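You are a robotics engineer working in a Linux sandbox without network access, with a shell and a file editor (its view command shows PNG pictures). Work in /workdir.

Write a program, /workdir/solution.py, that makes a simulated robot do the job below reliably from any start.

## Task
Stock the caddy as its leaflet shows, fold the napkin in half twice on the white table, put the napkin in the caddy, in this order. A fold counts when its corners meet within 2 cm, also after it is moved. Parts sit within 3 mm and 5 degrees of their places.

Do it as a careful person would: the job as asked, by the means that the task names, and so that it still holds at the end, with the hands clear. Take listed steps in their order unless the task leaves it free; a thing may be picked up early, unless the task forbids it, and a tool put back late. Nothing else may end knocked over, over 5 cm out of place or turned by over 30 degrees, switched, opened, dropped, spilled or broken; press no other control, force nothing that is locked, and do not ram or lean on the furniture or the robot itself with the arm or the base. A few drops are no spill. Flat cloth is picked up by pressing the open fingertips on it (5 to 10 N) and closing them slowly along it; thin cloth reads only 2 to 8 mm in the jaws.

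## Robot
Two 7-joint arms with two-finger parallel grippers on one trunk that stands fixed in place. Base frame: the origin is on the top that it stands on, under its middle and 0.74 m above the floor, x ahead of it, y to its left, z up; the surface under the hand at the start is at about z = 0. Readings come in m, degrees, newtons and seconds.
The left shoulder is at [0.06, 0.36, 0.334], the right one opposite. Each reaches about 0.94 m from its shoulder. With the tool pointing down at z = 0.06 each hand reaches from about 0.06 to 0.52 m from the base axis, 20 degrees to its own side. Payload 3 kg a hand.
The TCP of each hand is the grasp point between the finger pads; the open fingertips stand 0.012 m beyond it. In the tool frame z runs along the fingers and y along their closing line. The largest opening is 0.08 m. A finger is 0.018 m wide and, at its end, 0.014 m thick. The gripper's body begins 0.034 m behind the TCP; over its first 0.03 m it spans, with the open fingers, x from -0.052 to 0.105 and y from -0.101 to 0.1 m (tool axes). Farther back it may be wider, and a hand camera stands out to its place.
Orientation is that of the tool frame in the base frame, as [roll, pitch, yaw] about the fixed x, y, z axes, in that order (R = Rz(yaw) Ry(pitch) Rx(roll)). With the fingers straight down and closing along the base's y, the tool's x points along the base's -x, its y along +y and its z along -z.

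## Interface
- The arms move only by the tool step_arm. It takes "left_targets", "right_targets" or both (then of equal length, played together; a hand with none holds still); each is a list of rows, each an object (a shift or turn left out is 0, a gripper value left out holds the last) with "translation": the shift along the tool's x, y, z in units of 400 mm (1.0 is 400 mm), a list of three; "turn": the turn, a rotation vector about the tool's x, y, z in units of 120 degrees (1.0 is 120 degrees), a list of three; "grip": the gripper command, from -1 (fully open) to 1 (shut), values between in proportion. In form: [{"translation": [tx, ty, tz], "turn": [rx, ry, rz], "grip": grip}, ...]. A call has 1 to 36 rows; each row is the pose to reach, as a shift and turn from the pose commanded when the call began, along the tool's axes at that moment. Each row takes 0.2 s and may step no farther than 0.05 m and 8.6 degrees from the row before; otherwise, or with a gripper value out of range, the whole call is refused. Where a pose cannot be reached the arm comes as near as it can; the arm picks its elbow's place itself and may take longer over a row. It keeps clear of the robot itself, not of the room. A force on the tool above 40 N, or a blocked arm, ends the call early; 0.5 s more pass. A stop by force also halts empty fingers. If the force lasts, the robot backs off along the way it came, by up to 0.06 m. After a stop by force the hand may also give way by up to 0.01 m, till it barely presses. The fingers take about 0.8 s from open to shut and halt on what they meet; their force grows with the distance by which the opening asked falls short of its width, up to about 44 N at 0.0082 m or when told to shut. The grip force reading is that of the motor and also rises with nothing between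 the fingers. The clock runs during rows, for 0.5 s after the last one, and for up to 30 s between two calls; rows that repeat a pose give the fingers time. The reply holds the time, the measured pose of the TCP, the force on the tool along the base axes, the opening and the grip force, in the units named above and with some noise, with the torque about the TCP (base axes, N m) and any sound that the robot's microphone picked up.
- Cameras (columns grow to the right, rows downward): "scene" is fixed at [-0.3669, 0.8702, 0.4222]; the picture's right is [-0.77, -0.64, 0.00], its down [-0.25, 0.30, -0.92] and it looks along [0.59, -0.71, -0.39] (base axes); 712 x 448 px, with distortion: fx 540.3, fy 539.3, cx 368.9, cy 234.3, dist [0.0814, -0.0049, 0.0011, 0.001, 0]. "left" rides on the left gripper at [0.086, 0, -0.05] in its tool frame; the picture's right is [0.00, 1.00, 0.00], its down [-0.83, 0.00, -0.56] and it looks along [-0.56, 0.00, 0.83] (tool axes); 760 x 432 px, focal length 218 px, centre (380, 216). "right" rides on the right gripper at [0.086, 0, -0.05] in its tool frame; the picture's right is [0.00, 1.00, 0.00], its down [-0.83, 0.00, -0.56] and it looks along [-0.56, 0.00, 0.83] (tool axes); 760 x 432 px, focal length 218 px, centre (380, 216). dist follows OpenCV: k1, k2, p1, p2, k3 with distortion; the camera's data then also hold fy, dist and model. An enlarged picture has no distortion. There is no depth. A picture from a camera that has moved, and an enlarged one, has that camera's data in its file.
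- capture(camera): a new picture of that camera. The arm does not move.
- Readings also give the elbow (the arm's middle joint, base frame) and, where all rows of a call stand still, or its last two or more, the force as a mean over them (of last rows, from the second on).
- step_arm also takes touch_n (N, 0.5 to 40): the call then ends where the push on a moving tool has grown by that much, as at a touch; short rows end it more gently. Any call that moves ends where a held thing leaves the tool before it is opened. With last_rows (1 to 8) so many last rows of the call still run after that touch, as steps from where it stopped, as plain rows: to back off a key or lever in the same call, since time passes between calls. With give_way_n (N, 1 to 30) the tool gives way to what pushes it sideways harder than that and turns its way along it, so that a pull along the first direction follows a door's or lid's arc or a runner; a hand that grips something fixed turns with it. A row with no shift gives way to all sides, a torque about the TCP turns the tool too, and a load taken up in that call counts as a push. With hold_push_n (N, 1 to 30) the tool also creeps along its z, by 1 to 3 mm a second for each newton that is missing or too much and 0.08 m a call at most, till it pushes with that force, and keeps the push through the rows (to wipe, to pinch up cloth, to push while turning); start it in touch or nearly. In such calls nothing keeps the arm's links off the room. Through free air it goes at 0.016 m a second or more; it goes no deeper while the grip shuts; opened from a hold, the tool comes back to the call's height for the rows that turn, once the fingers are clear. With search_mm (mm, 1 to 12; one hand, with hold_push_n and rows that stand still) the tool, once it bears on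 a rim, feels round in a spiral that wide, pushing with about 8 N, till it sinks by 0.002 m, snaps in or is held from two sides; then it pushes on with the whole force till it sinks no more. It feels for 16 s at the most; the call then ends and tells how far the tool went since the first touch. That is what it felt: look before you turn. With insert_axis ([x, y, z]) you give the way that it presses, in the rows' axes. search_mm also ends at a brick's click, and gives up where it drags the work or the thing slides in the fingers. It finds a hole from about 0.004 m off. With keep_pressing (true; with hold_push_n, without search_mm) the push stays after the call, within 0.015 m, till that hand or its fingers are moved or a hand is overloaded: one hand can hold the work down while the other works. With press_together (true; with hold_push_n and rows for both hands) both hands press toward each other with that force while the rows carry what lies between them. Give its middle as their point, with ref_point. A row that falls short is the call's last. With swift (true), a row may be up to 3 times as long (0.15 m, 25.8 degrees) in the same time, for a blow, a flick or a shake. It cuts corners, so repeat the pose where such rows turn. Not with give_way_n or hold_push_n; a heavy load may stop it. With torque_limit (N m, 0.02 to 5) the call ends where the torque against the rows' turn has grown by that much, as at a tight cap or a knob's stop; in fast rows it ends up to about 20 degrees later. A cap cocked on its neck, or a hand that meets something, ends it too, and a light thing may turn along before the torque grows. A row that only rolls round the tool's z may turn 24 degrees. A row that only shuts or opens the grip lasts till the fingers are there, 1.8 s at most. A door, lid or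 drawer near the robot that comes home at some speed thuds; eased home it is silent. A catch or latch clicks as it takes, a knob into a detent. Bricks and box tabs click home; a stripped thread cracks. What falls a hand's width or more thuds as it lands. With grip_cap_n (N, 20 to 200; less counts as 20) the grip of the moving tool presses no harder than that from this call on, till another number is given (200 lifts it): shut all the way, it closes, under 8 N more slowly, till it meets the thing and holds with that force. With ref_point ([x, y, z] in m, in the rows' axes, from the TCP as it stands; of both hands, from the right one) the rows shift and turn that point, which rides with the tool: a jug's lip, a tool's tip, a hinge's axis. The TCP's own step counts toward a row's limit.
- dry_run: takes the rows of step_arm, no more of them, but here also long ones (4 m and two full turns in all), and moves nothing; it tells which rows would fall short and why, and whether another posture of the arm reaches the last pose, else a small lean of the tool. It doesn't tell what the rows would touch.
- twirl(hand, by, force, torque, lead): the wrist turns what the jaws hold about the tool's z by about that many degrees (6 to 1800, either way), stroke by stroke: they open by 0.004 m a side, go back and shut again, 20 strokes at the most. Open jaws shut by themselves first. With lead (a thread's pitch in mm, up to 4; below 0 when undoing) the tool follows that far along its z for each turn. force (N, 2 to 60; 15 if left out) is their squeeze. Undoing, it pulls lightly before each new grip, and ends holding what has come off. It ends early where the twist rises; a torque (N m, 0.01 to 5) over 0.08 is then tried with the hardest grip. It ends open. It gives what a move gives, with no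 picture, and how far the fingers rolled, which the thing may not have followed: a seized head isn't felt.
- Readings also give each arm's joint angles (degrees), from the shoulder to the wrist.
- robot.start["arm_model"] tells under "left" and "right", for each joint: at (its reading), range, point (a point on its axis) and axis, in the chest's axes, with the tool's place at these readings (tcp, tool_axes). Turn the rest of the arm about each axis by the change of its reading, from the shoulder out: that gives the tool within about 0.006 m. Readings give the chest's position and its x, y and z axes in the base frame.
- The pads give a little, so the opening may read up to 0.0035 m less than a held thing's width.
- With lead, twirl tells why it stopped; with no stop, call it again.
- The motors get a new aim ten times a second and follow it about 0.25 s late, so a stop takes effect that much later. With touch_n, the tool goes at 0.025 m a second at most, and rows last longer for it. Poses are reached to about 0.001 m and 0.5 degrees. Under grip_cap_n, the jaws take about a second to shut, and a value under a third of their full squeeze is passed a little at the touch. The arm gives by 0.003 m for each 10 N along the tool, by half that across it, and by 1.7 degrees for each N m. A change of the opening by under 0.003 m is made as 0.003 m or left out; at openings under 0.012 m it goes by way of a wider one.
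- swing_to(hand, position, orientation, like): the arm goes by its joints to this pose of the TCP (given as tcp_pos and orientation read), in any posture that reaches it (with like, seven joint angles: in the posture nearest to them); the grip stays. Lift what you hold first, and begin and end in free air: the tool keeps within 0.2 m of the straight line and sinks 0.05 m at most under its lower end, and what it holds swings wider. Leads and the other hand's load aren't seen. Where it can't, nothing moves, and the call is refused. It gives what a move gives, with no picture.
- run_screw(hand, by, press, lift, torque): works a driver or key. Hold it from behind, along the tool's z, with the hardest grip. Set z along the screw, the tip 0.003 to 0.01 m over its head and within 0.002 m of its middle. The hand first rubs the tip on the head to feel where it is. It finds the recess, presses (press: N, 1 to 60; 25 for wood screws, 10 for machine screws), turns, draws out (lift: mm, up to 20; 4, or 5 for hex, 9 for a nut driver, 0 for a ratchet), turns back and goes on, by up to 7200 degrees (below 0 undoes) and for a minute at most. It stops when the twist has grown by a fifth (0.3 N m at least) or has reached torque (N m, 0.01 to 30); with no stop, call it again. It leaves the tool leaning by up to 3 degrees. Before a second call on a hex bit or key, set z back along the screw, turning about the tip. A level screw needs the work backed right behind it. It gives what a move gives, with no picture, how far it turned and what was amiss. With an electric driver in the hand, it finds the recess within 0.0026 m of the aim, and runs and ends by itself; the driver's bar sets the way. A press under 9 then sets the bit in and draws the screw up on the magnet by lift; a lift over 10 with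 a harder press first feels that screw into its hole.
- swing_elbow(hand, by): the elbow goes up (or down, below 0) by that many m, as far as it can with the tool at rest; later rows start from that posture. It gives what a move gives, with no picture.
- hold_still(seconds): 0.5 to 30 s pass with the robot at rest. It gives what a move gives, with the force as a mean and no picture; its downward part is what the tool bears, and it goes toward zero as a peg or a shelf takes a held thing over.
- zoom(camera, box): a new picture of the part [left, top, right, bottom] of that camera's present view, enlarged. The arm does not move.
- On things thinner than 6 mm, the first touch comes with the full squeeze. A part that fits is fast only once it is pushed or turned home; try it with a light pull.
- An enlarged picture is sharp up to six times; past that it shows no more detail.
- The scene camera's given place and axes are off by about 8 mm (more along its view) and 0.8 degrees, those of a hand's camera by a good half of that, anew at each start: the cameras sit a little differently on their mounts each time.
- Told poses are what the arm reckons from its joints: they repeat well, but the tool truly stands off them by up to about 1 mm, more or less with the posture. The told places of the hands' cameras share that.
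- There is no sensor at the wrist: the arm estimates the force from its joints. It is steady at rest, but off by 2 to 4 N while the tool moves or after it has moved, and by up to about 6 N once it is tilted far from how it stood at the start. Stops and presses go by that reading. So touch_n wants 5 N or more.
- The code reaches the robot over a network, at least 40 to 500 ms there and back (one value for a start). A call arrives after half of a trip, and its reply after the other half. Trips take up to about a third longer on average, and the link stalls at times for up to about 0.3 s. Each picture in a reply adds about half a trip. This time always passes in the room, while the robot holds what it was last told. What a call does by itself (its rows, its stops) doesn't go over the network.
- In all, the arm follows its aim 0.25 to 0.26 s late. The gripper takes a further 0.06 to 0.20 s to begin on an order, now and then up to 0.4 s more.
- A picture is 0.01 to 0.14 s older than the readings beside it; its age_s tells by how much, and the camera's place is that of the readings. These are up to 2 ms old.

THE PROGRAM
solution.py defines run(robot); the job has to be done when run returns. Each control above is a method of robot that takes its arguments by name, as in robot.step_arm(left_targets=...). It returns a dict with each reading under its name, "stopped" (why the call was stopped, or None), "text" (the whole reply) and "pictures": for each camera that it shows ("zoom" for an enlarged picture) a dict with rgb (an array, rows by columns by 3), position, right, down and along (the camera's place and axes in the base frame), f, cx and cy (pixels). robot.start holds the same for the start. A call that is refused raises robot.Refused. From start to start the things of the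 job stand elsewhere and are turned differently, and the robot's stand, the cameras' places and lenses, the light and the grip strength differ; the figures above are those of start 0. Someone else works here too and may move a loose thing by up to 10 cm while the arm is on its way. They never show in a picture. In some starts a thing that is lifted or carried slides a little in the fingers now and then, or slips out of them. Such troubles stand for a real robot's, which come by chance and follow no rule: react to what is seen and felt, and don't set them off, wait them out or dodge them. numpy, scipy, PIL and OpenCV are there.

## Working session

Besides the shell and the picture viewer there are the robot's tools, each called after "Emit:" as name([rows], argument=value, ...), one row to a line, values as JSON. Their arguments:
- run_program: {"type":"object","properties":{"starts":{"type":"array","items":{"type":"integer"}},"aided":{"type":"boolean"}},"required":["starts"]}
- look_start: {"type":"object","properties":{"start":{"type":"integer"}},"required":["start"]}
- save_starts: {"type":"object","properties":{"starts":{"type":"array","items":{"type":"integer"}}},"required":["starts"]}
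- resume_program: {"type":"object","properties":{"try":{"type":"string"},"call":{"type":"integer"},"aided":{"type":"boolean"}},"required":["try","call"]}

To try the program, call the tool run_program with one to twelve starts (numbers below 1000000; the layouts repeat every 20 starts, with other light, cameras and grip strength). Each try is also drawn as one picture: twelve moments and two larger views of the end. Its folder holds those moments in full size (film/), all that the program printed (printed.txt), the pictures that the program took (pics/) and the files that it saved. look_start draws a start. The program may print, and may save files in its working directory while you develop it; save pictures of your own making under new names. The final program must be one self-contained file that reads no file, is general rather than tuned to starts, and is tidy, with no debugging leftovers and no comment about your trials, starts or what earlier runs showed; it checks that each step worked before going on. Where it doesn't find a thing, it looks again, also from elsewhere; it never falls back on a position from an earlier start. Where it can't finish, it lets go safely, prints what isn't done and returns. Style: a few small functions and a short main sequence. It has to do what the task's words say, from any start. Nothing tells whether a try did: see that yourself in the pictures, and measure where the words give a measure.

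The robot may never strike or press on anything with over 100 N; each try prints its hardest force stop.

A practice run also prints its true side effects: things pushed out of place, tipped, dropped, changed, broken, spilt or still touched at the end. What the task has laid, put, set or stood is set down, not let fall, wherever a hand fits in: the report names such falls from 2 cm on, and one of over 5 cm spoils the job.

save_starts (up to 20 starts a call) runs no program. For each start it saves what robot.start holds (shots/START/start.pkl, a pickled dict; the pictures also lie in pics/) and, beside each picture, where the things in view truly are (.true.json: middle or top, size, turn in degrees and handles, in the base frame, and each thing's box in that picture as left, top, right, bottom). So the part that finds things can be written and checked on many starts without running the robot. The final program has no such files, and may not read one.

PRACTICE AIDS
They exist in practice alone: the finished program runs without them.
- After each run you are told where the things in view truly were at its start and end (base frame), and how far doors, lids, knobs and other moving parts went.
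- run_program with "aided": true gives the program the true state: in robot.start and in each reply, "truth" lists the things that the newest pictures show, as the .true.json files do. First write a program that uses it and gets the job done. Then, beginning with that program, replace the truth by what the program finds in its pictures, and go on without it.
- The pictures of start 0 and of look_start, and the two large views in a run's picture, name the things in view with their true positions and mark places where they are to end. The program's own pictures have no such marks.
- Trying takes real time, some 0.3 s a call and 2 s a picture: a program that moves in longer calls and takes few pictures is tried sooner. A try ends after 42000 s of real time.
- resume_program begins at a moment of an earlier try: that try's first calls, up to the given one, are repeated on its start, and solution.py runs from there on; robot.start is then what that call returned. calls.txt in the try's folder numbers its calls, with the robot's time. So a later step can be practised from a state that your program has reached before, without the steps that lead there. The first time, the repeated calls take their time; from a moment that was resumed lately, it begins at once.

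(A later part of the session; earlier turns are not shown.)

```bash
cd /workdir && ls && wc -l src/*
```

```text
__pycache__
an.py
build.sh
chk.py
cones.py
cs.sh
dry.py
e.py
ev.sh
exp
final.sh
fv.py
jl.py
k1.py
k2.py
k3.py
k4.py
kin.py
leaf.py
lg.py
lg2.py
mont.py
names.py
nb.py
off.py
oh.py
oor.py
p.sh
pics
pr.sh
ps.py
pv.py
raw.py
rs.sh
runs
sh.sh
shots
show.py
slips.py
solution.py
sq.py
src
src_bak_ctx11
src_bak_ctx14
src_bak_ctx15
src_bak_ctx16
src_bak_ctx17
src_bak_ctx18
src_bak_ctx19
src_bak_ctx21
src_bak_ctx22
src_bak_r112
st.py
start0
strain.py
sub.py
t1.py
t16.py
t17.py
t18.py
t19.py
t2.py
t20.py
t21.py
t22.py
t23.py
t24.py
t25.py
t26.py
t27.py
t3.py
tools_truth.py
u1.py
u10.py
u11.py
u12.py
u13.py
u2.py
u3.py
u4.py
u5.py
u6.py
u7.py
u8.py
u9.py
v1.py
v2.py
var.sh
view
viz.py
  236 src/10_motion.py
   79 src/20_sight.py
   53 src/30_parts.py
  114 src/35_partsight.py
  238 src/40_stock.py
   83 src/50_clothsight.py
  506 src/60_cloth.py
   66 src/90_main.py
 1375 total
```

```bash
cd /workdir && cat src/60_cloth.py
```

```text
# ---------------------------------------------------------------- handling the napkin

# The part of the table that both hands reach, the heading along which they draw the cloth side by side,
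# and the bounds that they keep to while they work on it.
BENCH, AHEAD = np.array([0.38, -0.135]), 40
BOUNDS = np.float32([(0.12, -0.2), (0.3, -0.4), (0.78, -0.4), (0.78, -0.06), (0.54, -0.045), (0.54, 0.165),
                     (0.12, 0.165)])
BENCH_AXES = towards(np.array([AHEAD, AHEAD + 90]))
ASIDE = {"left": Pose(0.33, 0.14, 0.25, -45), "right": Pose(0.5, -0.5, 0.24, 0)}
OVERVIEW = Pose(0.51, -0.21, 0.29, 0, 30)
TURNTABLE, STRIP_MIDDLE, STRIP_BEARING = np.array([0.36, -0.175]), np.array([0.42, -0.165]), 135
ANCHOR, LAUNCH, LAUNCH_BEARING = np.array([0.18, -0.04]), np.array([0.385, -0.01]), 80
# The right hand's way over the rim and into the tray's far corner, from the tray's middle and in the caddy's axes.
TOW = [Pose(0.03, 0.24, 0.03, 82, 10, 8), Pose(0.024, 0.17, 0.05, 82, 10), Pose(0.014, 0.04, 0.05, 76, 15),
       Pose(-0.004, -0.062, 0.04, 60, 20), Pose(-0.054, -0.076, 0.028, 50, 20, 5)]
SKIM, PLEAT, HANG, TAB = 0.019, 0.049, 0.145, 0.043
# The ranges of the sides, and how far the outline may stray from them, after each fold and in the tray.
STRIP, SQUARE = ((0.155, 0.176), (0.31, 0.35), 0.016), ((0.152, 0.18), (0.152, 0.18), 0.018)
STOWED = (0.135, 0.19), (0.135, 0.19), 0.04
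PATIENCE = 2400
OPEN_HAND = hand_points(WIDEST)


def bench(ahead, left):
    return BENCH + (ahead, left) @ BENCH_AXES


def see_napkin(arms):
    arms.swing("right", OVERVIEW)
    return Napkin(Chart(look(arms, BENCH, 0.28, 0), BENCH, 0.3, 0.002))


def see_tray(arms, caddy):
    """The napkin in or near the tray. The row of holes is left out of the picture, since the sauce is red too."""
    arms.move("right", Pose(*caddy.spot((0.06, 0.02)), 0.25, 0, 30))
    middle = caddy.spot(TRAY_MIDDLE)
    chart = Chart(look(arms, middle, 0.2, TRAY_FLOOR), middle, 0.2, TRAY_FLOOR + 0.004, 0.002)
    return Napkin(chart, caddy.beyond(chart.grid, np.array([0.16, 0.34]), (0.172, 0)) > 0, 0.18)


def eased(arms, hand, grasp):
    """Near its own shoulder an arm cannot press lightly, so the wrist is tipped away from it as far as needed."""
    outward = grasp.spot - arms.links[hand].shoulder
    tilt = 280 * max(0.445 - length(outward), 0) / np.cos(np.radians(grasp.yaw - heading(outward)))
    return grasp._replace(tilt=tilt)


def clear_of_left(arms, grasp):
    """Whether the right hand and forearm would keep off the left hand."""
    left, forearm = arms.pose("left"), np.linspace(arms.links["right"].shoulder, grasp.spot)
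    hands = [pose.place + pose.turn.apply(OPEN_HAND) for pose in (left, grasp)]
    return (cdist(*hands).min() > 0.06 and length(forearm - left.spot).min() > 0.115
            and length(grasp.spot - left.spot) > 0.205)


def workable(arms, hand, grasp):
    """Whether the hand has room for a pinch, at a spot where none has just failed."""
    links, alone = arms.links[hand], arms.gap("left") > 0.03
    spots = (grasp.place + grasp.turn.apply(OPEN_HAND))[:, :2]
    return (-14 < grasp.tilt < 37 and length(grasp.spot - links.shoulder) < 0.76
            and abs(wrapped(grasp.yaw - links.middle_yaw(grasp.spot))) < (155 if alone else 120)
            and all(length(grasp.spot - spot) > 0.05 for spot in arms.failed_spots[-4:])
            and all(cv2.pointPolygonTest(BOUNDS, spot, False) > 0 for spot in spots)
            and (alone or clear_of_left(arms, grasp)))


def first_workable(arms, hand, napkin, grasps):
    grasps = (eased(arms, hand, grasp) for grasp in grasps if napkin.bears(grasp))
    return next((grasp for grasp in grasps if workable(arms, hand, grasp)), None)


def check_hold(arms, hands):
    if not all(0.0011 < arms.gap(hand) < 0.02 for hand in hands):
        raise Trouble("the napkin is not between the fingers")


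def shut(arms, hands, rise, thickest):
    """Eases off the table and shuts the jaws. Where the cloth halts them early, they bite again."""
    gap = max(map(arms.gap, hands))
    arms.grip(hands, [gap, gap, gap / 2, 0], rises=rise)
    for wider in (0.004, 0.004, 0.008):
        loose = [hand for hand in hands if arms.now[hand + "_grasp_force"] < 13 or arms.gap(hand) > thickest]
        if loose:
            print('   reshut',[(h,arms.gap(h),arms.now[h+'_grasp_force']) for h in loose]) #DEBUG
            arms.grip(loose, [max(map(arms.gap, loose)) + wider])
            arms.grip(loose, [0])
    print('   pinch',*[(h,vu(arms.pose(h).spot),round(arms.pose(h).yaw),round(arms.pose(h).tilt),arms.gap(h),round(arms.now[h+'_grasp_force'])) for h in hands],round(arms.now['time_s'])) #DEBUG
    check_hold(arms, hands)


def straddle(step, gap):
    """The lean that puts the right fingertip so much lower than the left one."""
    return np.degrees(step / (gap + 0.014))


def stroke(arms, hands, widths, pinning=(0.0, 0.0), step=0.0):
    """Works the jaws through the widths with the fingertips pressed on the cloth. The pinning finger stays put."""
    gaps = np.r_[[widths[0]] * 4, np.linspace(*widths, int(np.ptp(widths) / 0.0036) + 2)]
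    shifts, leans = np.outer(gaps[0] - gaps, pinning) / 2, straddle(step, gaps) - straddle(step, gaps[0])
    down = arms.pose([*hands][-1]).turn.inv().apply(-UP).tolist()
    stopped = arms.grip(hands, gaps, shifts, 0.0, leans, hold_push_n=8, insert_axis=down)["stopped"]
    if stopped and "left the tool" not in stopped:
        raise Trouble(f"a pinch ended early: {stopped}")
    return stopped


def skimming(grasp):
    """The pose in which the fingertips pass just over cloth that lies at the grasp's height."""
    return grasp.shifted(up=SKIM + abs(grasp.tilt) / 10000)


def gather(arms, grasps, wide, thickest=0.006, **options):
    """Pushes up a pleat and takes hold of it."""
    arms.travel({hand: [skimming(grasp)] for hand, grasp in grasps.items()})
    for _ in range(3):
        stopped = stroke(arms, grasps, (wide, 0.013), **options)
        wide = max(map(arms.gap, grasps))
        if wide < 0.022:
            break
    shut(arms, grasps, 0.0015 if stopped else 0.004, thickest)


def hover(arms, grasps, gap):
    if None in grasps.values():
        raise Trouble("the napkin cannot be handled where it lies")
    for hand, grasp in grasps.items():
        arms.swing(hand, grasp.height(0.13))
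    arms.travel({hand: [grasp.height(0.045)] for hand, grasp in grasps.items()}, gap=gap)


def pinch(arms, grasps):
    arms.failed_spots += [grasp.spot for grasp in grasps.values() if grasp]
    hover(arms, grasps, PLEAT)
    gather(arms, grasps, PLEAT)
    arms.failed_spots.clear()


def trail(arms, ends, bearing, steps, **options):
    """Moves the cloth along the bearing by steps that are given as distances behind and above the ends."""
    arms.travel({hand: [end.shifted(-back * towards(bearing), up) for back, up in steps]
                 for hand, end in ends.items()}, **options)
    check_hold(arms, ends)


def lay_halves(arms, ends, bearing, hang=HANG):
    """Lays down cloth that hangs in two halves. A calm, shallow landing keeps their hems from tucking under."""
    trail(arms, ends, bearing, [(hang + 0.09, hang + 0.03)], speed=0.14, ease=3)
    landing = [(hang + 0.08, hang + 0.01), (hang - 0.03, hang - 0.03), (0.02, 0.012), (0, 0)]
    trail(arms, ends, bearing, landing, speed=0.11, ease=3)
    cz(arms,'landed') #DEBUG
    lay_over(arms, SIDE, bearing, 0.05)


def span(arms):
    return length(arms.pose("left").place - arms.pose("right").place)


def abreast(arms, middle, z, bearing, apart):
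    """Where both hands get when they move as one, to face the bearing on either side of a spot."""
    turn = wrapped(bearing + 90 - heading(arms.pose("left").spot - arms.pose("right").spot))
    return {hand: Pose(*(middle + side * apart / 2 * towards(bearing + 90)), z, arms.pose(hand).yaw + turn)
            for hand, side in SIDE.items()}


def lift(arms, middle, z, bearing, apart):
    """Raises both hands. They keep their distance while they turn to face the bearing."""
    left, right = map(arms.pose, SIDE)
    facing = wrapped(heading(left.spot - right.spot) - 90, bearing)
    halfway = abreast(arms, (left.spot + right.spot) / 4 + middle / 2, z / 2 + 0.04, (facing + bearing) / 2, apart)
    arms.travel({hand: [arms.pose(hand).shifted(up=0.06), halfway[hand], pose]
                 for hand, pose in abreast(arms, middle, z, bearing, apart).items()}, speed=0.16, ease=3)
    check_hold(arms, SIDE)


def lay_taut(arms, z, releasing, shaking=True):
    """Pulls the cloth taut between the hands, swings its lower edge out and draws it towards the robot."""
    aloft = bench(0.085, -0.01), 0.35, AHEAD
    lift(arms, *aloft, np.clip(0.225, span(arms) - 0.015, span(arms)))
    arms.travel({hand: [pose] for hand, pose in abreast(arms, *aloft, 0.44).items()}, speed=0.02, touch_n=7)
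    print('   taut %.3f'%span(arms),[round(float(arms.now[h+'_ft_force'][:2]@BENCH_AXES[1])) for h in SIDE]) #DEBUG
    apart = span(arms) - 0.007
    if shaking:
        arms.travel({hand: [pose] + [pose.shifted(up=0.06), pose.shifted(up=-0.06)] * 4 + [pose] * 5
                     for hand, pose in abreast(arms, *aloft, apart - 0.008).items()}, speed=0.7, swift=True)
    slant = np.interp(apart, (0.305, 0.335), (0, 1))
    bearing, hang = AHEAD + 18 * slant, 0.265 - 0.05 * slant
    end = bench(0.11 * slant - 0.115, -0.167 - 0.075 * slant) + apart / 2 * towards(bearing + 90)
    landing = [(hang, hang + 0.04), (hang - 0.04, hang - 0.025), (0.02, 0.012), (0, 0)]
    trail(arms, abreast(arms, end, max(z, 0.022 + 0.03 * slant), bearing, apart), bearing + 180, landing, speed=0.18)
    lay_over(arms, releasing, bearing + 180, 0.035)
    let_go(arms, releasing)


def lay_over(arms, hands, bearing, sweep):
    """The jaws open, and the rear finger tips the standing pleat over ahead."""
    shifts = np.outer([0.005, 0.015, 0.025, (0.015 + sweep) / 2, sweep], towards(bearing))
    arms.grip(hands, [0.02, 0.04, 0.04, 0.04, 0.04], shifts, [0, 0, 0.002, 0.008, 0.02])


def let_go(arms, hands):
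    """Sets down what the hands hold and raises them."""
    holding = [hand for hand in hands if arms.gap(hand) < 0.03]
    astray = {hand: arms.pose(hand) for hand in holding if max(arms.pose(hand)[1:3]) > 0.08}
    with suppress(Trouble):
        arms.travel({hand: [pose._replace(y=min(pose.y, 0.05), z=0.06)] for hand, pose in astray.items()}, speed=0.12)
    if holding:
        arms.grip(holding, [0.04], rises=0.004)
    low = {hand: arms.pose(hand) for hand in hands if arms.pose(hand).z < 0.12}
    outward = np.clip(max([0, *((BENCH - pose.spot) @ BENCH_AXES[0] - 0.05 for pose in low.values())]), 0, 0.08)
    arms.travel({hand: [pose.height(0.05)] for hand, pose in low.items() if pose.z < 0.04})
    with suppress(Trouble):
        arms.travel({hand: [pose.shifted(up=0.04), pose.shifted(outward * BENCH_AXES[0]).height(0.15)]
                     for hand, pose in low.items()}, gap=WIDEST)


def stand_back(arms):
    """Frees both hands and takes the left one out of the picture."""
    let_go(arms, SIDE)
    way = ASIDE["left"].spot - arms.pose("left").spot
    with suppress(Trouble):
        if span(arms) < 0.2:
            arms.move("left", arms.pose("left").shifted(0.45 * way, 0.03))
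    if length(arms.pose("left").place - ASIDE["left"].place) > 0.01:
        arms.swing("left", ASIDE["left"])


def edge_grasps(hand, edges, score, turns=(0, 180)):
    """Pinches that close along the outline, the best first."""
    return [Pose(*(edge.spot + 0.015 * towards(edge.inward)), 0,
                 (edge.inward if hand == "left" else wrapped(edge.inward, 60, 180)) + turn)
            for edge in sorted(edges, key=score, reverse=True) for turn in turns]


def draw_out(arms, heaped):
    """Trails the cloth over the table from the left hand. A heap first hangs, so that its lowest corner comes last."""
    yaw = AHEAD - 90
    route = [arms.pose("left").height(0.07)]
    if heaped:
        far = Pose(*bench(0.01, -0.165), 0.475, yaw).leaning(AHEAD + 90, 25)
        arms.move("left", route.pop().height(0.13), far.shifted(0.015 * BENCH_AXES[1]))
        arms.move("left", far, speed=0.01)
    route += [Pose(*bench(0.115, 0.22), 0.09, yaw), Pose(*bench(0.135, 0.27), 0.08, yaw - 20)]
    arms.move("left", *route, speed=0.14)
    check_hold(arms, ["left"])


def corner_grasps(hand, napkin, tip):
    """Pinches along the hems next to a corner. They keep off a curled one, which a finger would crease for good."""
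    least = 0.028 if tip.merit > FLAT_CORNER else 0.065
    return edge_grasps(hand, [edge for edge in napkin.edges if 0 < length(edge.spot - tip.spot) - least < 0.037],
                       lambda edge: edge.merit - 4 * length(edge.spot - tip.spot))


def hem_grasps(hand, napkin, end, bearing):
    """Pinches across a hem near one end, and likewise farther off a curled corner."""
    insets = np.arange(0.016 if napkin.flat_corner(end) else 0.046, 0.066, 0.004)
    spots = napkin.nearest(end - SIDE[hand] * np.outer(insets, towards(bearing)))
    return [Pose(*(spot + depth * towards(bearing + 90)), 0, bearing - 180)
            for depth, spot in product((0.034, 0.05, 0.065), spots)]


def first_hold(arms, napkin):
    """A corner for the left hand, the leftmost one if the cloth lies open, or else an outlying piece of hem."""
    pull = BENCH_AXES[1] * (0 if napkin.heaped else 3)
    tips = sorted((tip for tip in napkin.tips if tip.merit > 0.2), key=lambda tip: -tip.merit - tip.spot @ pull)
    depths = (0.04, 0.044, 0.048, 0.052) if napkin.area < 0.3 * CLOTH ** 2 else ()
    across = [Pose(*(tip.spot + depth * towards(tip.inward)), 0, tip.inward + turn)
              for tip, depth, turn in product(tips, depths, (0, 180))]
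    beside = [grasp for tip in tips for grasp in corner_grasps("left", napkin, tip)]
    hems = edge_grasps("left", napkin.edges, lambda edge: edge.merit + 2 * length(edge.spot - napkin.middle))
    return first_workable(arms, "left", napkin, across + beside + hems)


def second_hold(arms, napkin):
    """A piece of hem by a corner next to the held one. Near the opposite corner, the halves would hang together."""
    held = arms.pose("left").spot
    farthest = min(length(napkin.outline - held).max() - 0.07, CLOTH)
    corners = [tip.spot for tip in napkin.tips if tip.merit > 0.3 and 0.22 < length(tip.spot - held) < farthest]

    def score(edge):
        away = length(edge.spot - held)
        by_corner = any(length(edge.spot - corner) < 0.06 for corner in corners)
        return edge.merit + 0.3 * by_corner - 5 * max(away - farthest, 0.24 - away, 0)

    edges = [edge for edge in napkin.edges if length(edge.spot - held) > 0.215]
    return first_workable(arms, "right", napkin, edge_grasps("right", edges, score, [0]))


def take_second_hold(arms):
    """The right hand tries another hem if it gets nothing or more than one ply."""
    grasp = second_hold(arms, see_napkin(arms))
    with suppress(Trouble):
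        pinch(arms, {"right": grasp})
        if arms.gap("right") < 0.0025:
            return
        arms.failed_spots.append(grasp.spot)
    let_go(arms, ["right"])
    pinch(arms, {"right": second_hold(arms, see_napkin(arms))})


def next_corner(arms, napkin):
    """A pinch at the corner where the hem from the left hand's corner ends, if that lies bare."""
    held, grasps = arms.pose("left").spot, []
    for tip in sorted(napkin.tips, key=lambda tip: -heading(tip.spot - held)):
        if tip.merit > 0.05 and 0.2 < length(tip.spot - held) < 0.325 and heading(tip.spot - held) > -35:
            if tip.merit < FLAT_CORNER:
                grasps += hem_grasps("right", napkin, tip.spot, heading(held - tip.spot))
            grasps += corner_grasps("right", napkin, tip)
    return first_workable(arms, "right", napkin, grasps)


def shake_out(arms, napkin):
    """The left hand keeps a corner. Laid out with any piece of hem, the cloth bares the next corner for the right."""
    arms.swing("right", ASIDE["right"])
    pinch(arms, {"left": first_hold(arms, napkin)})
    draw_out(arms, napkin.heaped)
    arms.failed_spots.append(arms.pose("left").spot)
    take_second_hold(arms)
    lay_taut(arms, 0.05, ["right"])
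    arms.move("left", Pose(*ANCHOR, 0.05, -10), speed=0.1)
    pinch(arms, {"right": next_corner(arms, see_napkin(arms))})
    lay_taut(arms, 0.022, SIDE)


def slide(arms, start, end, turn):
    """The left hand presses on the napkin at one spot and slides it to another, turning it on the way."""
    grasp = Pose(*start, 0, -60 - turn / 2)
    arms.swing("right", ASIDE["right"])
    hover(arms, {"left": grasp}, 0.07)
    arms.move("left", skimming(grasp))
    arms.grip(["left"], [0.07] * 5, hold_push_n=8)
    pivot = Pose(*TURNTABLE, arms.pose("left").z, grasp.yaw)
    turned = pivot._replace(yaw=grasp.yaw + turn)
    arms.move("left", pivot, turned, turned.shifted(end - TURNTABLE), speed=0.05, hold_push_n=8)
    print('   slid',vu(start),vu(end),round(turn)) #DEBUG


def far_hems(napkin):
    """The ends of each stretch of hem that faces away from the robot. A short one goes on past its tucked corner."""
    for right, left in napkin.sides():
        bearing, long = heading(left - right), length(left - right)
        merit = np.mean([napkin.weave(spot, bearing) for spot in napkin.nearest(np.linspace(right, left, 7)[1:-1])])
        if merit > 0.25 and 0.16 < long < 0.36 and abs(wrapped(bearing - AHEAD - 80)) < 40:
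            for extra in np.outer(np.arange(5 if long < 0.26 else 1), 0.02 * towards(bearing)):
                yield (right, left + extra) if napkin.flat_corner(right) else (right - extra, left)


def hem_holds(arms, napkin):
    """A pinch for each hand near the ends of the far hem, or None."""
    for right, left in [] if napkin.heaped else far_hems(napkin):
        grasps = {hand: first_workable(arms, hand, napkin, hem_grasps(hand, napkin, end, heading(left - right)))
                  for hand, end in (("right", right), ("left", left))}
        if all(grasps.values()) and length(grasps["left"].spot - grasps["right"].spot) > 0.205:
            print('   hem',vu(right),vu(left),int(1000*length(left-right))) #DEBUG
            return grasps
    return None


def shape(napkin, ahead, across, stray, bearing=AHEAD):
    """The napkin's corners, if it lies as a rectangle with its sides in those ranges, else None."""
    corners = napkin.frame(bearing)
    sides, (least, most) = length(np.roll(corners, -1, 0) - corners), np.transpose([ahead, across] * 2)
    strays = [*length(napkin.nearest(corners) - corners),
              *(abs(cv2.pointPolygonTest(np.float32(corners), spot, True)) for spot in napkin.outline)]
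    if (sides>least-0.05).all(): print('   shape',np.round(1000*sides).astype(int).tolist(),np.round(1000*np.array(strays[:4])).astype(int).tolist(),round(1000*max(strays[4:])),'dg',round(1000*float(np.diff(length(corners[:2]-corners[2:]))[0]))) #DEBUG
    return corners if np.all((least < sides) & (sides < most)) and max(strays) < stray else None


def lying(arms, *shaped):
    """Stands back and gives the napkin's corners, provided that it has that shape."""
    stand_back(arms)
    corners = shape(see_napkin(arms), *shaped)
    if corners is None:
        raise Trouble("the napkin does not lie straight")
    return corners


def skew(corners):
    """Above zero, the cloth is sheared the way that adds to the creep of the inner plies in the second fold."""
    return length(corners[1] - corners[3]) - length(corners[0] - corners[2])


def spread(arms):
    """Shakes the napkin out, then smooths it by its far hem till it lies square. Gives its corners."""
    smoothed = 0
    for _ in range(12):
        stand_back(arms)
        napkin = see_napkin(arms)
        corners = shape(napkin, (0.278, 0.335), (0.316, 0.342), 0.008 + 0.002 * smoothed)
        if smoothed >= 2 and corners is not None and skew(corners) < 0.004 * smoothed - 0.005:
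            return corners
        grasps = hem_holds(arms, napkin) if smoothed < 5 else None
        if not grasps and (arms.now["time_s"] > PATIENCE or not first_hold(arms, napkin)):
            break
        with suppress(Trouble):
            if grasps:
                pinch(arms, grasps)
                lay_taut(arms, 0.022, SIDE, shaking=False)
            else:
                smoothed = 0
                shake_out(arms, napkin)
            smoothed += 1
    raise Trouble("the napkin would not lie open")


def crosswise(corners):
    return heading(corners[2:].sum(0) - corners[:2].sum(0))


def fold_first(arms, corners):
    """Lifted by the middles of two opposite hems, the napkin hangs in halves and is laid down so."""
    grasps = {}
    for hand, near, far in (("right", *corners[:2]), ("left", *corners[:1:-1])):
        along, left = towards(heading(far - near) + np.array([0, 90]))
        grasp = Pose(*(far - CLOTH / 2 * along - SIDE[hand] * 0.014 * left), 0, heading(-left))
        grasps[hand] = eased(arms, hand, grasp)
    pinch(arms, grasps)
    apart = span(arms) + 0.003
    lift(arms, bench(0.03, -0.025), HANG + 0.05, AHEAD, apart)
    shot(arms,'hang1') #DEBUG
    lay_halves(arms, abreast(arms, bench(-0.072, -0.022), 0.022, AHEAD, apart), AHEAD + 180)


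def brush(arms, starts, way):
    """The fingertips pass close over the cloth, which pushes curls and rucks out over its edge."""
    arms.travel({hand: [arms.pose(hand).shifted(up=0.03), skimming(start).shifted(up=0.04), skimming(start)]
                 for hand, start in starts.items()}, gap=0.014)
    arms.travel({hand: [skimming(start).shifted(way)] for hand, start in starts.items()}, speed=0.08)
    cz(arms,'brushed') #DEBUG


def turn_end_over(arms, runs, bearing):
    """Takes the held end through an arc, each hand by its run, and leans the hands so that the hem falls ahead."""
    arc = towards(np.arange(30, 181, 25)) * (-0.5, 1) + (0.5, 0)
    arms.travel({hand: [arms.pose(hand)._replace(z=0.025 + 0.005 * share + 0.1 * rise, lean=0).shifted(share * run)
                        .leaning(bearing, 16 * min(1, 1.2 * share)) for share, rise in arc]
                 for hand, run in runs.items()}, speed=0.12)
    check_hold(arms, SIDE)
    cz(arms,'down') #DEBUG
    arms.grip(SIDE, [0.04])
    arms.travel({hand: [arms.pose(hand).shifted(0.06 * towards(bearing), 0.006)] for hand in SIDE}, speed=0.1)
    cz(arms,'swept') #DEBUG


def fold_second(arms, corners):
    """Both hands take the right end by its corners, turn it over, set it down low and brush it flat."""
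    bearing = crosswise(corners)
    left, along = towards(bearing), towards(heading(corners[1] - corners[0]))
    near = Pose(*(corners[0] + 0.022 * along + (TAB - 0.0285) * left), 0, bearing - 90, 0, 2)
    grasps = {"right": near, "left": near.shifted(0.125 * along)._replace(tilt=33)}
    runs = {"right": corners[3] - corners[0], "left": corners[2] - corners[1]}
    for hand in grasps:
        arms.swing(hand, grasps[hand].shifted(0.035 * SIDE[hand] * along, 0.115))
    arms.travel({hand: [grasp.height(0.045)] for hand, grasp in grasps.items()}, gap=0.057)
    gather(arms, grasps, 0.057, pinning=left)
    cz(arms,'pinched') #DEBUG
    turn_end_over(arms, {hand: run + (0.006 - 2 * TAB) * left + 0.005 * along for hand, run in runs.items()}, bearing)
    ends = {hand: grasps[hand].shifted(run) for hand, run in runs.items()}
    for _ in range(2):
        brush(arms, {hand: end.shifted(-0.115 * left, -0.0005) for hand, end in ends.items()}, 0.135 * left)
    arms.travel({hand: [end.height(0.06), end.shifted(-0.1 * left).height(0.15)] for hand, end in ends.items()},
                gap=WIDEST)


def take_closed_corner(arms):
    """All plies are joined where the creases meet, so they follow a pull there without shifting on each other."""
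    for depth in (0.031, 0.038, 0.034, 0.042):
        corners = lying(arms, *SQUARE)
        tip = corners[corners[:, 1].argmin()]
        inward = heading(corners.mean(0) - tip)
        grasps = {"right": eased(arms, "right", Pose(*(tip + depth * towards(inward)), 0, inward))}
        hover(arms, grasps, 0.052)
        with suppress(Trouble):
            return gather(arms, grasps, 0.052, 0.014)
    raise Trouble("the folded napkin could not be picked up")


def stow(arms, caddy):
    """Draws the folded napkin low over the caddy's rim into the tray."""
    take_closed_corner(arms)
    shot(arms,'pinch3'); report(arms,'pinch') #DEBUG
    route = [Pose(*caddy.spot(TRAY_MIDDLE + pose.spot), pose.z, caddy.angle + pose.yaw, *pose[4:]) for pose in TOW]
    arms.move("right", arms.pose("right").height(0.025), *route[:2], speed=0.07)
    check_hold(arms, ["right"])
    report(arms,'gate') #DEBUG
    arms.move("right", *route[2:], speed=0.07)
    report(arms,'in') #DEBUG
    arms.grip(["right"], [0.02, 0.04], rises=[0.001, 0.003])
    arms.move("right", arms.pose("right").shifted(up=0.05), Pose(*caddy.spot(), 0.2, 30, 20, 5))


def fetch(arms, caddy):
    """The right hand brings the napkin to the bench from in or near the caddy."""
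    napkin, standing = see_tray(arms, caddy), {part: caddy.seat(part) for part in PARTS}
    depths = ndimage.distance_transform_edt(napkin.mask)[napkin.mask]
    for spot, yaw in product(napkin.spots[np.argsort(-depths)[::25]], (0, -25)):
        grasp = eased(arms, "right", Pose(*spot, TRAY_FLOOR * (caddy.beyond(spot) < 0), yaw))
        if grasp.tilt < 36 and clearance(grasp.shifted(up=0.014), OPEN_HAND, caddy, standing) > 0.003:
            break
    else:
        raise Trouble("the napkin cannot be handled where it lies")
    arms.move("right", grasp.height(0.25), grasp.height(0.05), gap=PLEAT)
    gather(arms, {"right": grasp}, PLEAT)
    arms.move("right", grasp.height(0.33), Pose(*BENCH, 0.3, 0), Pose(*bench(0, 0.03), 0.05, 0), speed=0.14)
```

```bash
cd /workdir && cat src/10_motion.py src/20_sight.py src/30_parts.py
```

```text
"""Stocks the table caddy as its leaflet shows, folds the napkin in half twice and lays it in the caddy."""
from collections import namedtuple
from contextlib import suppress
from functools import cached_property
from itertools import product

import cv2
import numpy as np
from scipy import ndimage
from scipy.optimize import least_squares
from scipy.spatial.distance import cdist
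from scipy.spatial.transform import Rotation

SIDE = {"left": 1, "right": -1}
UP = np.array([0.0, 0.0, 1.0])
WIDEST = 0.08
FLIP = Rotation.from_euler("y", 180, degrees=True)


class Trouble(Exception):
    """A step did not work."""


def at(spot, z):
    return np.array([spot[0], spot[1], z], float)


def towards(degrees):
    angle = np.radians(degrees)
    return np.stack([np.cos(angle), np.sin(angle)], -1)


def heading(vector):
    return np.degrees(np.arctan2(vector[1], vector[0]))


def length(vector):
    return np.linalg.norm(vector, axis=-1)


def wrapped(degrees, middle=0.0, period=360.0):
    return (degrees - middle + period / 2) % period - period / 2 + middle


# ---------------------------------------------------------------- arms

class Pose(namedtuple("Pose", "x y z yaw tilt lean", defaults=(0.0, 0.0))):
    """Fingers down. Yaw 0 has the camera on the robot's side, tilt raises the camera, lean tips the hand sideways."""

    @classmethod
    def of(cls, place, turn):
        return cls(*place, *(turn * FLIP).as_euler("xyz", degrees=True)[::-1])

    @property
    def place(self):
        return np.array(self[:3])

    @property
    def spot(self):
        return np.array(self[:2])

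    @property
    def turn(self):
        return Rotation.from_euler("xyz", [self.lean, self.tilt, self.yaw], degrees=True) * FLIP

    def height(self, z):
        return self._replace(z=z)

    def shifted(self, across=(0.0, 0.0), up=0.0):
        return self._replace(x=self.x + across[0], y=self.y + across[1], z=self.z + up)

    def leaning(self, bearing, angle):
        """The same place, with the wrist tipped by that angle towards the bearing."""
        tipping = Rotation.from_rotvec(at(angle * towards(bearing + 90), 0), degrees=True)
        return Pose.of(self.place, tipping * self.turn)


class Linkage:
    """One arm's kinematics, to tell beforehand what posture a move leads to."""

    def __init__(self, hand, start):
        self.side = SIDE[hand]
        self.model = {key: np.array(value) for key, value in start["arm_model"][hand].items()}
        self.chest = np.array(start["chest position"]), np.array(start["chest axes"]).T
        self.shoulder = (self.chest[0] + self.chest[1] @ self.model["point"][0])[:2]

    def forward(self, joints):
        model, (shift, turn), axes, points = self.model, self.chest, [], []
        spins = Rotation.from_rotvec(model["axis"] * (joints - model["at"])[:, None], degrees=True).as_matrix()
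        for axis, point, spin in zip(model["axis"], model["point"], spins):
            axes.append(turn @ axis)
            points.append(turn @ point + shift)
            shift, turn = shift + turn @ (point - spin @ point), turn @ spin
        return turn @ model["tcp"] + shift, turn @ model["tool_axes"].T, np.array(axes), np.array(points)

    def solve(self, joints, pose, rounds=3):
        joints, place, turn = np.array(joints, float), pose.place, pose.turn.as_matrix()
        for _ in range(rounds):
            tcp, tool, axes, points = self.forward(joints)
            miss = np.r_[place - tcp, Rotation.from_matrix(turn @ tool.T).as_rotvec()]
            slope = np.vstack([np.cross(axes, tcp - points).T, axes.T])
            step = np.degrees(slope.T @ np.linalg.solve(slope @ slope.T + 1e-5 * np.eye(6), miss))
            joints += step / max(1.0, np.abs(step).max() / 20)
        return joints

    def middle_yaw(self, spot):
        return heading(spot - self.shoulder) + self.side * self.model["range"][6].mean()

    def unwound(self, pose):
        """The same pose with its yaw counted the way round that the wrist can turn."""
        return pose._replace(yaw=wrapped(pose.yaw, self.middle_yaw(pose.spot)))

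    def easy_posture(self, pose):
        """Joint angles for a pose with the elbow straight up."""
        pose, bearing = self.unwound(pose), heading(pose.spot - self.shoulder)
        joints = np.array([-self.side * bearing, 10, 0, 120, 0, 50, self.side * (pose.yaw - bearing)])
        for _ in range(4):
            joints[0], joints[2] = joints[0] + joints[2] / 2, joints[2] / 2
            joints = self.solve(joints, pose, 5)
        return joints

    def follows(self, joints, poses, spare=-6.0):
        """Whether the arm gets through the poses with its joints off their ends and its elbow tucked in."""
        low, high = self.model["range"].T
        for pose in poses:
            joints = self.solve(joints, pose)
            tcp, _, _, points = self.forward(joints)
            if (length(tcp - pose.place) > 0.003 or min(*(joints - low), *(high - joints)) < spare
                    or self.side * (points[3][1] - self.shoulder[1]) > 0.17):
                return False
        return True


def between(routes, speed=0.2, ease=1):
    """Cuts routes of equally many poses, one for each hand, into rows. Changes of pace take ease rows."""
    routes = np.array(routes, float).swapaxes(0, 1)
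    rows = [routes[0]] * (ease - 1)
    for first, last in zip(routes, routes[1:]):
        step = last - first
        turn = np.hypot(np.abs(step[:, 3]) + np.abs(step[:, 5]), step[:, 4])
        count = int(max(length(step[:, :3]).max() / (0.2 * speed), turn.max() / 7.5)) + 1
        rows += [first + step * (row + 1) / count for row in range(count)]
    rows += [routes[-1]] * (ease - 1)
    rows = [np.mean(rows[row:row + ease], 0) for row in range(len(rows) - ease + 1)]
    return [[Pose(*pose) for pose in track] for track in np.swapaxes(rows, 0, 1)]


class Arms:
    """The robot's controls in base coordinates, with its newest readings."""

    def __init__(self, robot):
        self.robot = robot
        self.now = dict(robot.start)
        self.links = {hand: Linkage(hand, robot.start) for hand in SIDE}
        self.mount = np.zeros(6)
        self.failed_spots = []

    def call(self, name, **arguments):
        try:
            reply = getattr(self.robot, name)(**arguments)
        except self.robot.Refused as refusal:
            raise Trouble(f"{name} was refused: {refusal}") from None
        self.now.update(reply)
        return reply

    def pose(self, hand):
        turn = Rotation.from_euler("xyz", self.now[hand + "_orientation"], degrees=True)
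        return self.links[hand].unwound(Pose.of(self.now[hand + "_tcp_pos"], turn))

    def gap(self, hand):
        return self.now[hand + "_finger_gap"]

    def rows(self, hand, poses, gaps):
        here = self.pose(hand)
        back = here.turn.inv()
        rows = [{"translation": (back.apply(pose.place - here.place) / 0.4).tolist(),
                 "turn": ((back * pose.turn).as_rotvec(degrees=True) / 120).tolist()} for pose in poses]
        for row, gap in zip(rows, gaps):
            row["grip"] = float(np.clip(1 - 2 * gap / WIDEST, -1, 1))
        return rows

    def prepare(self, hand, track):
        """Makes sure that the arm can follow the track, if need be by raising an elbow that has drifted aside."""
        if not self.links[hand].follows(self.now[hand + "_joint angles"], track):
            self.call("swing_elbow", hand=hand, by=0.1)
            print('   elbow',hand,np.round(self.now[hand + "_joint angles"]).astype(int).tolist()) #DEBUG
            if not self.links[hand].follows(self.now[hand + "_joint angles"], track):
                raise Trouble(f"the {hand} arm cannot make a move safely")

    def travel(self, routes, speed=0.2, ease=1, gap=None, **options):
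        """Takes the hands together through their poses on straight lines."""
        if not routes:
            return None
        lines = [[self.pose(hand), *map(self.links[hand].unwound, route)] for hand, route in routes.items()]
        tracks = dict(zip(routes, between(lines, speed, ease)))
        for hand, track in tracks.items():
            self.prepare(hand, track)
        for first in range(0, len(track), 36):
            reply = self.call("step_arm", **options, **{
                hand + "_targets": self.rows(hand, track[first:first + 36], [] if gap is None else [gap])
                for hand, track in tracks.items()})
            if "out of reach" in reply["text"] or reply["stopped"] and "touch_n" not in options:
                raise Trouble(f"a move ended early: {reply['stopped'] or 'out of reach'}")
            if reply["stopped"]:
                break
        return reply

    def move(self, hand, *route, **options):
        return self.travel({hand: route}, **options)

    def settle(self, hand, *route, **options):
        """A move that takes out what the arm falls short by at its end."""
        if len(route) > 1 or length(self.pose(hand).place - route[0].place) > 0.002:
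            self.move(hand, *route, **options)
        for _ in range(2):
            if length(self.pose(hand).spot - route[-1].spot) > 0.0004:
                self.move(hand, route[-1])

    def swing(self, hand, pose):
        """Goes through free air by the joints, which also brings the elbow back up, or else on a straight line."""
        try:
            self.call("swing_to", hand=hand, position=pose.place.tolist(),
                      orientation=pose.turn.as_euler("xyz", degrees=True).tolist(),
                      like=self.links[hand].easy_posture(pose).tolist())
        except Trouble:
            self.move(hand, pose)
        if length(self.pose(hand).place - pose.place) > 0.01:
            raise Trouble(f"the {hand} arm did not get where it was sent")

    def grip(self, hands, gaps, shifts=0.0, rises=0.0, leans=0.0, **options):
        """Works the jaws, a row for each gap, with a small move of the hand to go with each."""
        moves = np.zeros((len(gaps), 6))
        moves[:, :2], moves[:, 2], moves[:, 5] = shifts, rises, leans
        return self.call("step_arm", **options, **{
            hand + "_targets": self.rows(hand, [Pose(*pose) for pose in self.pose(hand) + moves], gaps)
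            for hand in hands})


# ---------------------------------------------------------------- sight

EYE = np.array([0.086, 0.0, -0.05])
EYE_AXES = np.array([[0.0, 1.0, 0.0], [-0.827, 0.0, -0.562], [-0.562, 0.0, 0.827]])
FOCAL, FRAME = 218, np.array([760, 432])


class View:
    """A hand camera's picture. The mount is the camera's shift and turn from its told pose, in its own axes."""

    def __init__(self, picture, mount):
        self.rgb = np.asarray(picture["rgb"], np.float32)
        self.white = np.median(self.rgb[self.rgb[..., 2] >= np.percentile(self.rgb[..., 2], 85)], 0)
        self.told = np.array(picture["position"]), np.array([picture[key] for key in ("right", "down", "along")])
        self.focal, self.centre = picture["f"], np.array([picture["cx"], picture["cy"]])
        self.remount(mount)

    def remount(self, mount):
        place, axes = self.told
        self.place = place + mount[:3] @ axes
        self.axes = Rotation.from_rotvec(mount[3:]).as_matrix() @ axes

    def pixels(self, points):
        seen = (points - self.place) @ self.axes.T
        return seen[..., :2] / np.maximum(seen[..., 2:], 1e-3) * self.focal + self.centre

    def spots(self, pixels, z):
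        """Where the rays through these pixels meet a level plane."""
        rays = (pixels - self.centre) / self.focal @ self.axes[:2] + self.axes[2]
        return self.place[:2] + rays[..., :2] * ((z - self.place[2]) / rays[..., 2])[..., None]


class Chart:
    """A level plane of a view redrawn from straight above, rows along x and columns along y."""

    def __init__(self, view, middle, reach, z, step=0.001):
        self.origin, self.step = np.asarray(middle) - reach, step
        count = int(2 * reach / step) + 1
        self.grid = self.origin + step * np.dstack(np.indices((count, count)))
        pixels = view.pixels(np.dstack([self.grid, np.full((count, count), z)]))
        self.rgb = cv2.remap(view.rgb, pixels.astype(np.float32), None, cv2.INTER_LINEAR)
        self.logs = np.log((cv2.GaussianBlur(self.rgb, (0, 0), 1) + 6) / (view.white + 6))

    @property
    def shades(self):
        """Red over green, green over blue and brightness, as logarithms that are zero for white."""
        return np.dstack([-np.diff(self.logs), self.logs[..., 1]])

    def outline(self, mask):
        contours, _ = cv2.findContours(mask.astype(np.uint8), cv2.RETR_EXTERNAL, cv2.CHAIN_APPROX_NONE)
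        return self.origin + self.step * max(contours, key=cv2.contourArea)[:, 0, ::-1]

    def read(self, layer, spots):
        cells = np.clip(np.round((spots - self.origin) / self.step).astype(int), 0, len(layer) - 1)
        return layer[cells[..., 0], cells[..., 1]]


def disc(radius):
    return cv2.getStructuringElement(cv2.MORPH_ELLIPSE, (2 * radius + 1,) * 2)


def opened(mask, radius):
    return cv2.morphologyEx(mask.astype(np.uint8), cv2.MORPH_OPEN, disc(radius))


def closed(mask, radius):
    return cv2.morphologyEx(mask.astype(np.uint8), cv2.MORPH_CLOSE, disc(radius))


def look(arms, middle, reach, z):
    """The right hand's picture of a level disc, enlarged as far as that allows."""
    pose = arms.pose("right")
    rim = np.array([at(middle + reach * way, z) for way in towards(np.arange(0, 360, 15))])
    seen = (pose.turn.inv().apply(rim - pose.place) - EYE) @ EYE_AXES.T
    pixels = np.clip(seen[:, :2] / np.maximum(seen[:, 2:], 0.01) * FOCAL + FRAME / 2, 0, FRAME).round()
    reply = arms.call("zoom", camera="right", box=[int(edge) for edge in (*pixels.min(0), *pixels.max(0))])
    return View(reply["pictures"]["zoom"], arms.mount)


# ---------------------------------------------------------------- the caddy and its parts

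CADDY_SIZE, CADDY_TOP = np.array([0.304, 0.24]), 0.022
TRAY_SIZE, TRAY_MIDDLE, TRAY_FLOOR = np.array([0.228, 0.228]), np.array([-0.029, 0.0]), 0.006
HOLES = np.array([(0.12, 0.0864), (0.12, 0.0288), (0.12, -0.0288), (0.12, -0.0864)])

# A mark is what a thing is known by: level circles at a height above its foot, and the shade at their centre.
Mark = namedtuple("Mark", "height radii shade")
HOLE_MARKS = [Mark(0.016, (radius, radius + 0.0016), None) for radius in (0.0182, 0.0182, 0.0202, 0.0232)]
WHITE, GREY, BLACK = (0, 0, -0.4), (0.22, 0.5, -1.6), (0.15, 0.15, -2.2)
RED, AMBER, YELLOW = (1.08, 0.7, -1.8), (0.61, 1.45, -1.8), (0.29, 1.6, -0.9)

# In the leaflet's order. The seat is the height of the foot once the part is in its place.
Part = namedtuple("Part", "name radius height grip_height grip_width hole seat mark")
PARTS = [
    Part("salt shaker", 0.0175, 0.068, 0.046, 0.035, 0, TRAY_FLOOR, Mark(0.068, (0.0115, 0.0132), WHITE)),
    Part("pepper shaker", 0.0175, 0.068, 0.046, 0.035, 1, TRAY_FLOOR, Mark(0.068, (0.0115, 0.0132), GREY)),
    Part("sauce bottle", 0.0195, 0.115, 0.102, 0.017, 2, TRAY_FLOOR, Mark(0.115, (0.007, 0.0085), RED)),
    Part("honey pot", 0.0225, 0.05, 0.048, 0.045, 3, TRAY_FLOOR, Mark(0.05, (0.0185, 0.0227), AMBER)),
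    Part("honey pot lid", 0.0225, 0.029, 0.028, 0.016, 3, 0.05, Mark(0.01, (0.0227,), YELLOW)),
    Part("salt cap", 0.017, 0.015, 0.016, 0.034, 0, 0.064, Mark(0.0135, (0.017,), WHITE)),
    Part("pepper cap", 0.017, 0.015, 0.016, 0.034, 1, 0.064, Mark(0.0135, (0.017,), WHITE)),
    Part("sauce cap", 0.012, 0.018, 0.016, 0.024, 2, 0.106, Mark(0.018, (0.0115,), BLACK)),
]
CAPS, FAINTEST = PARTS[-3:], 0.11


class Caddy(namedtuple("Caddy", "x y angle")):
    """Its own first axis points from the tray to the row of holes."""

    @property
    def axes(self):
        return towards(np.array([self.angle, self.angle + 90]))

    @property
    def corners(self):
        return self.spot(np.array([(1, 1), (1, -1), (-1, -1), (-1, 1)]) * CADDY_SIZE / 2)

    def spot(self, own=(0.0, 0.0)):
        return self[:2] + np.asarray(own) @ self.axes

    def beyond(self, spots, size=CADDY_SIZE, middle=(0.0, 0.0)):
        return (np.abs((spots - self.spot(middle)) @ self.axes.T) - size / 2).max(-1)

    def seat(self, part):
        return at(self.spot(HOLES[part.hole]), part.seat)

    def uppermost(self, hole, loose):
        """The mark and the foot of whatever shows on top at a hole."""
        stack = [(part.mark, self.seat(part)) for part in PARTS if part.hole == hole and part not in loose]
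        return stack[-1] if stack else (HOLE_MARKS[hole], at(self.spot(HOLES[hole]), TRAY_FLOOR))
```

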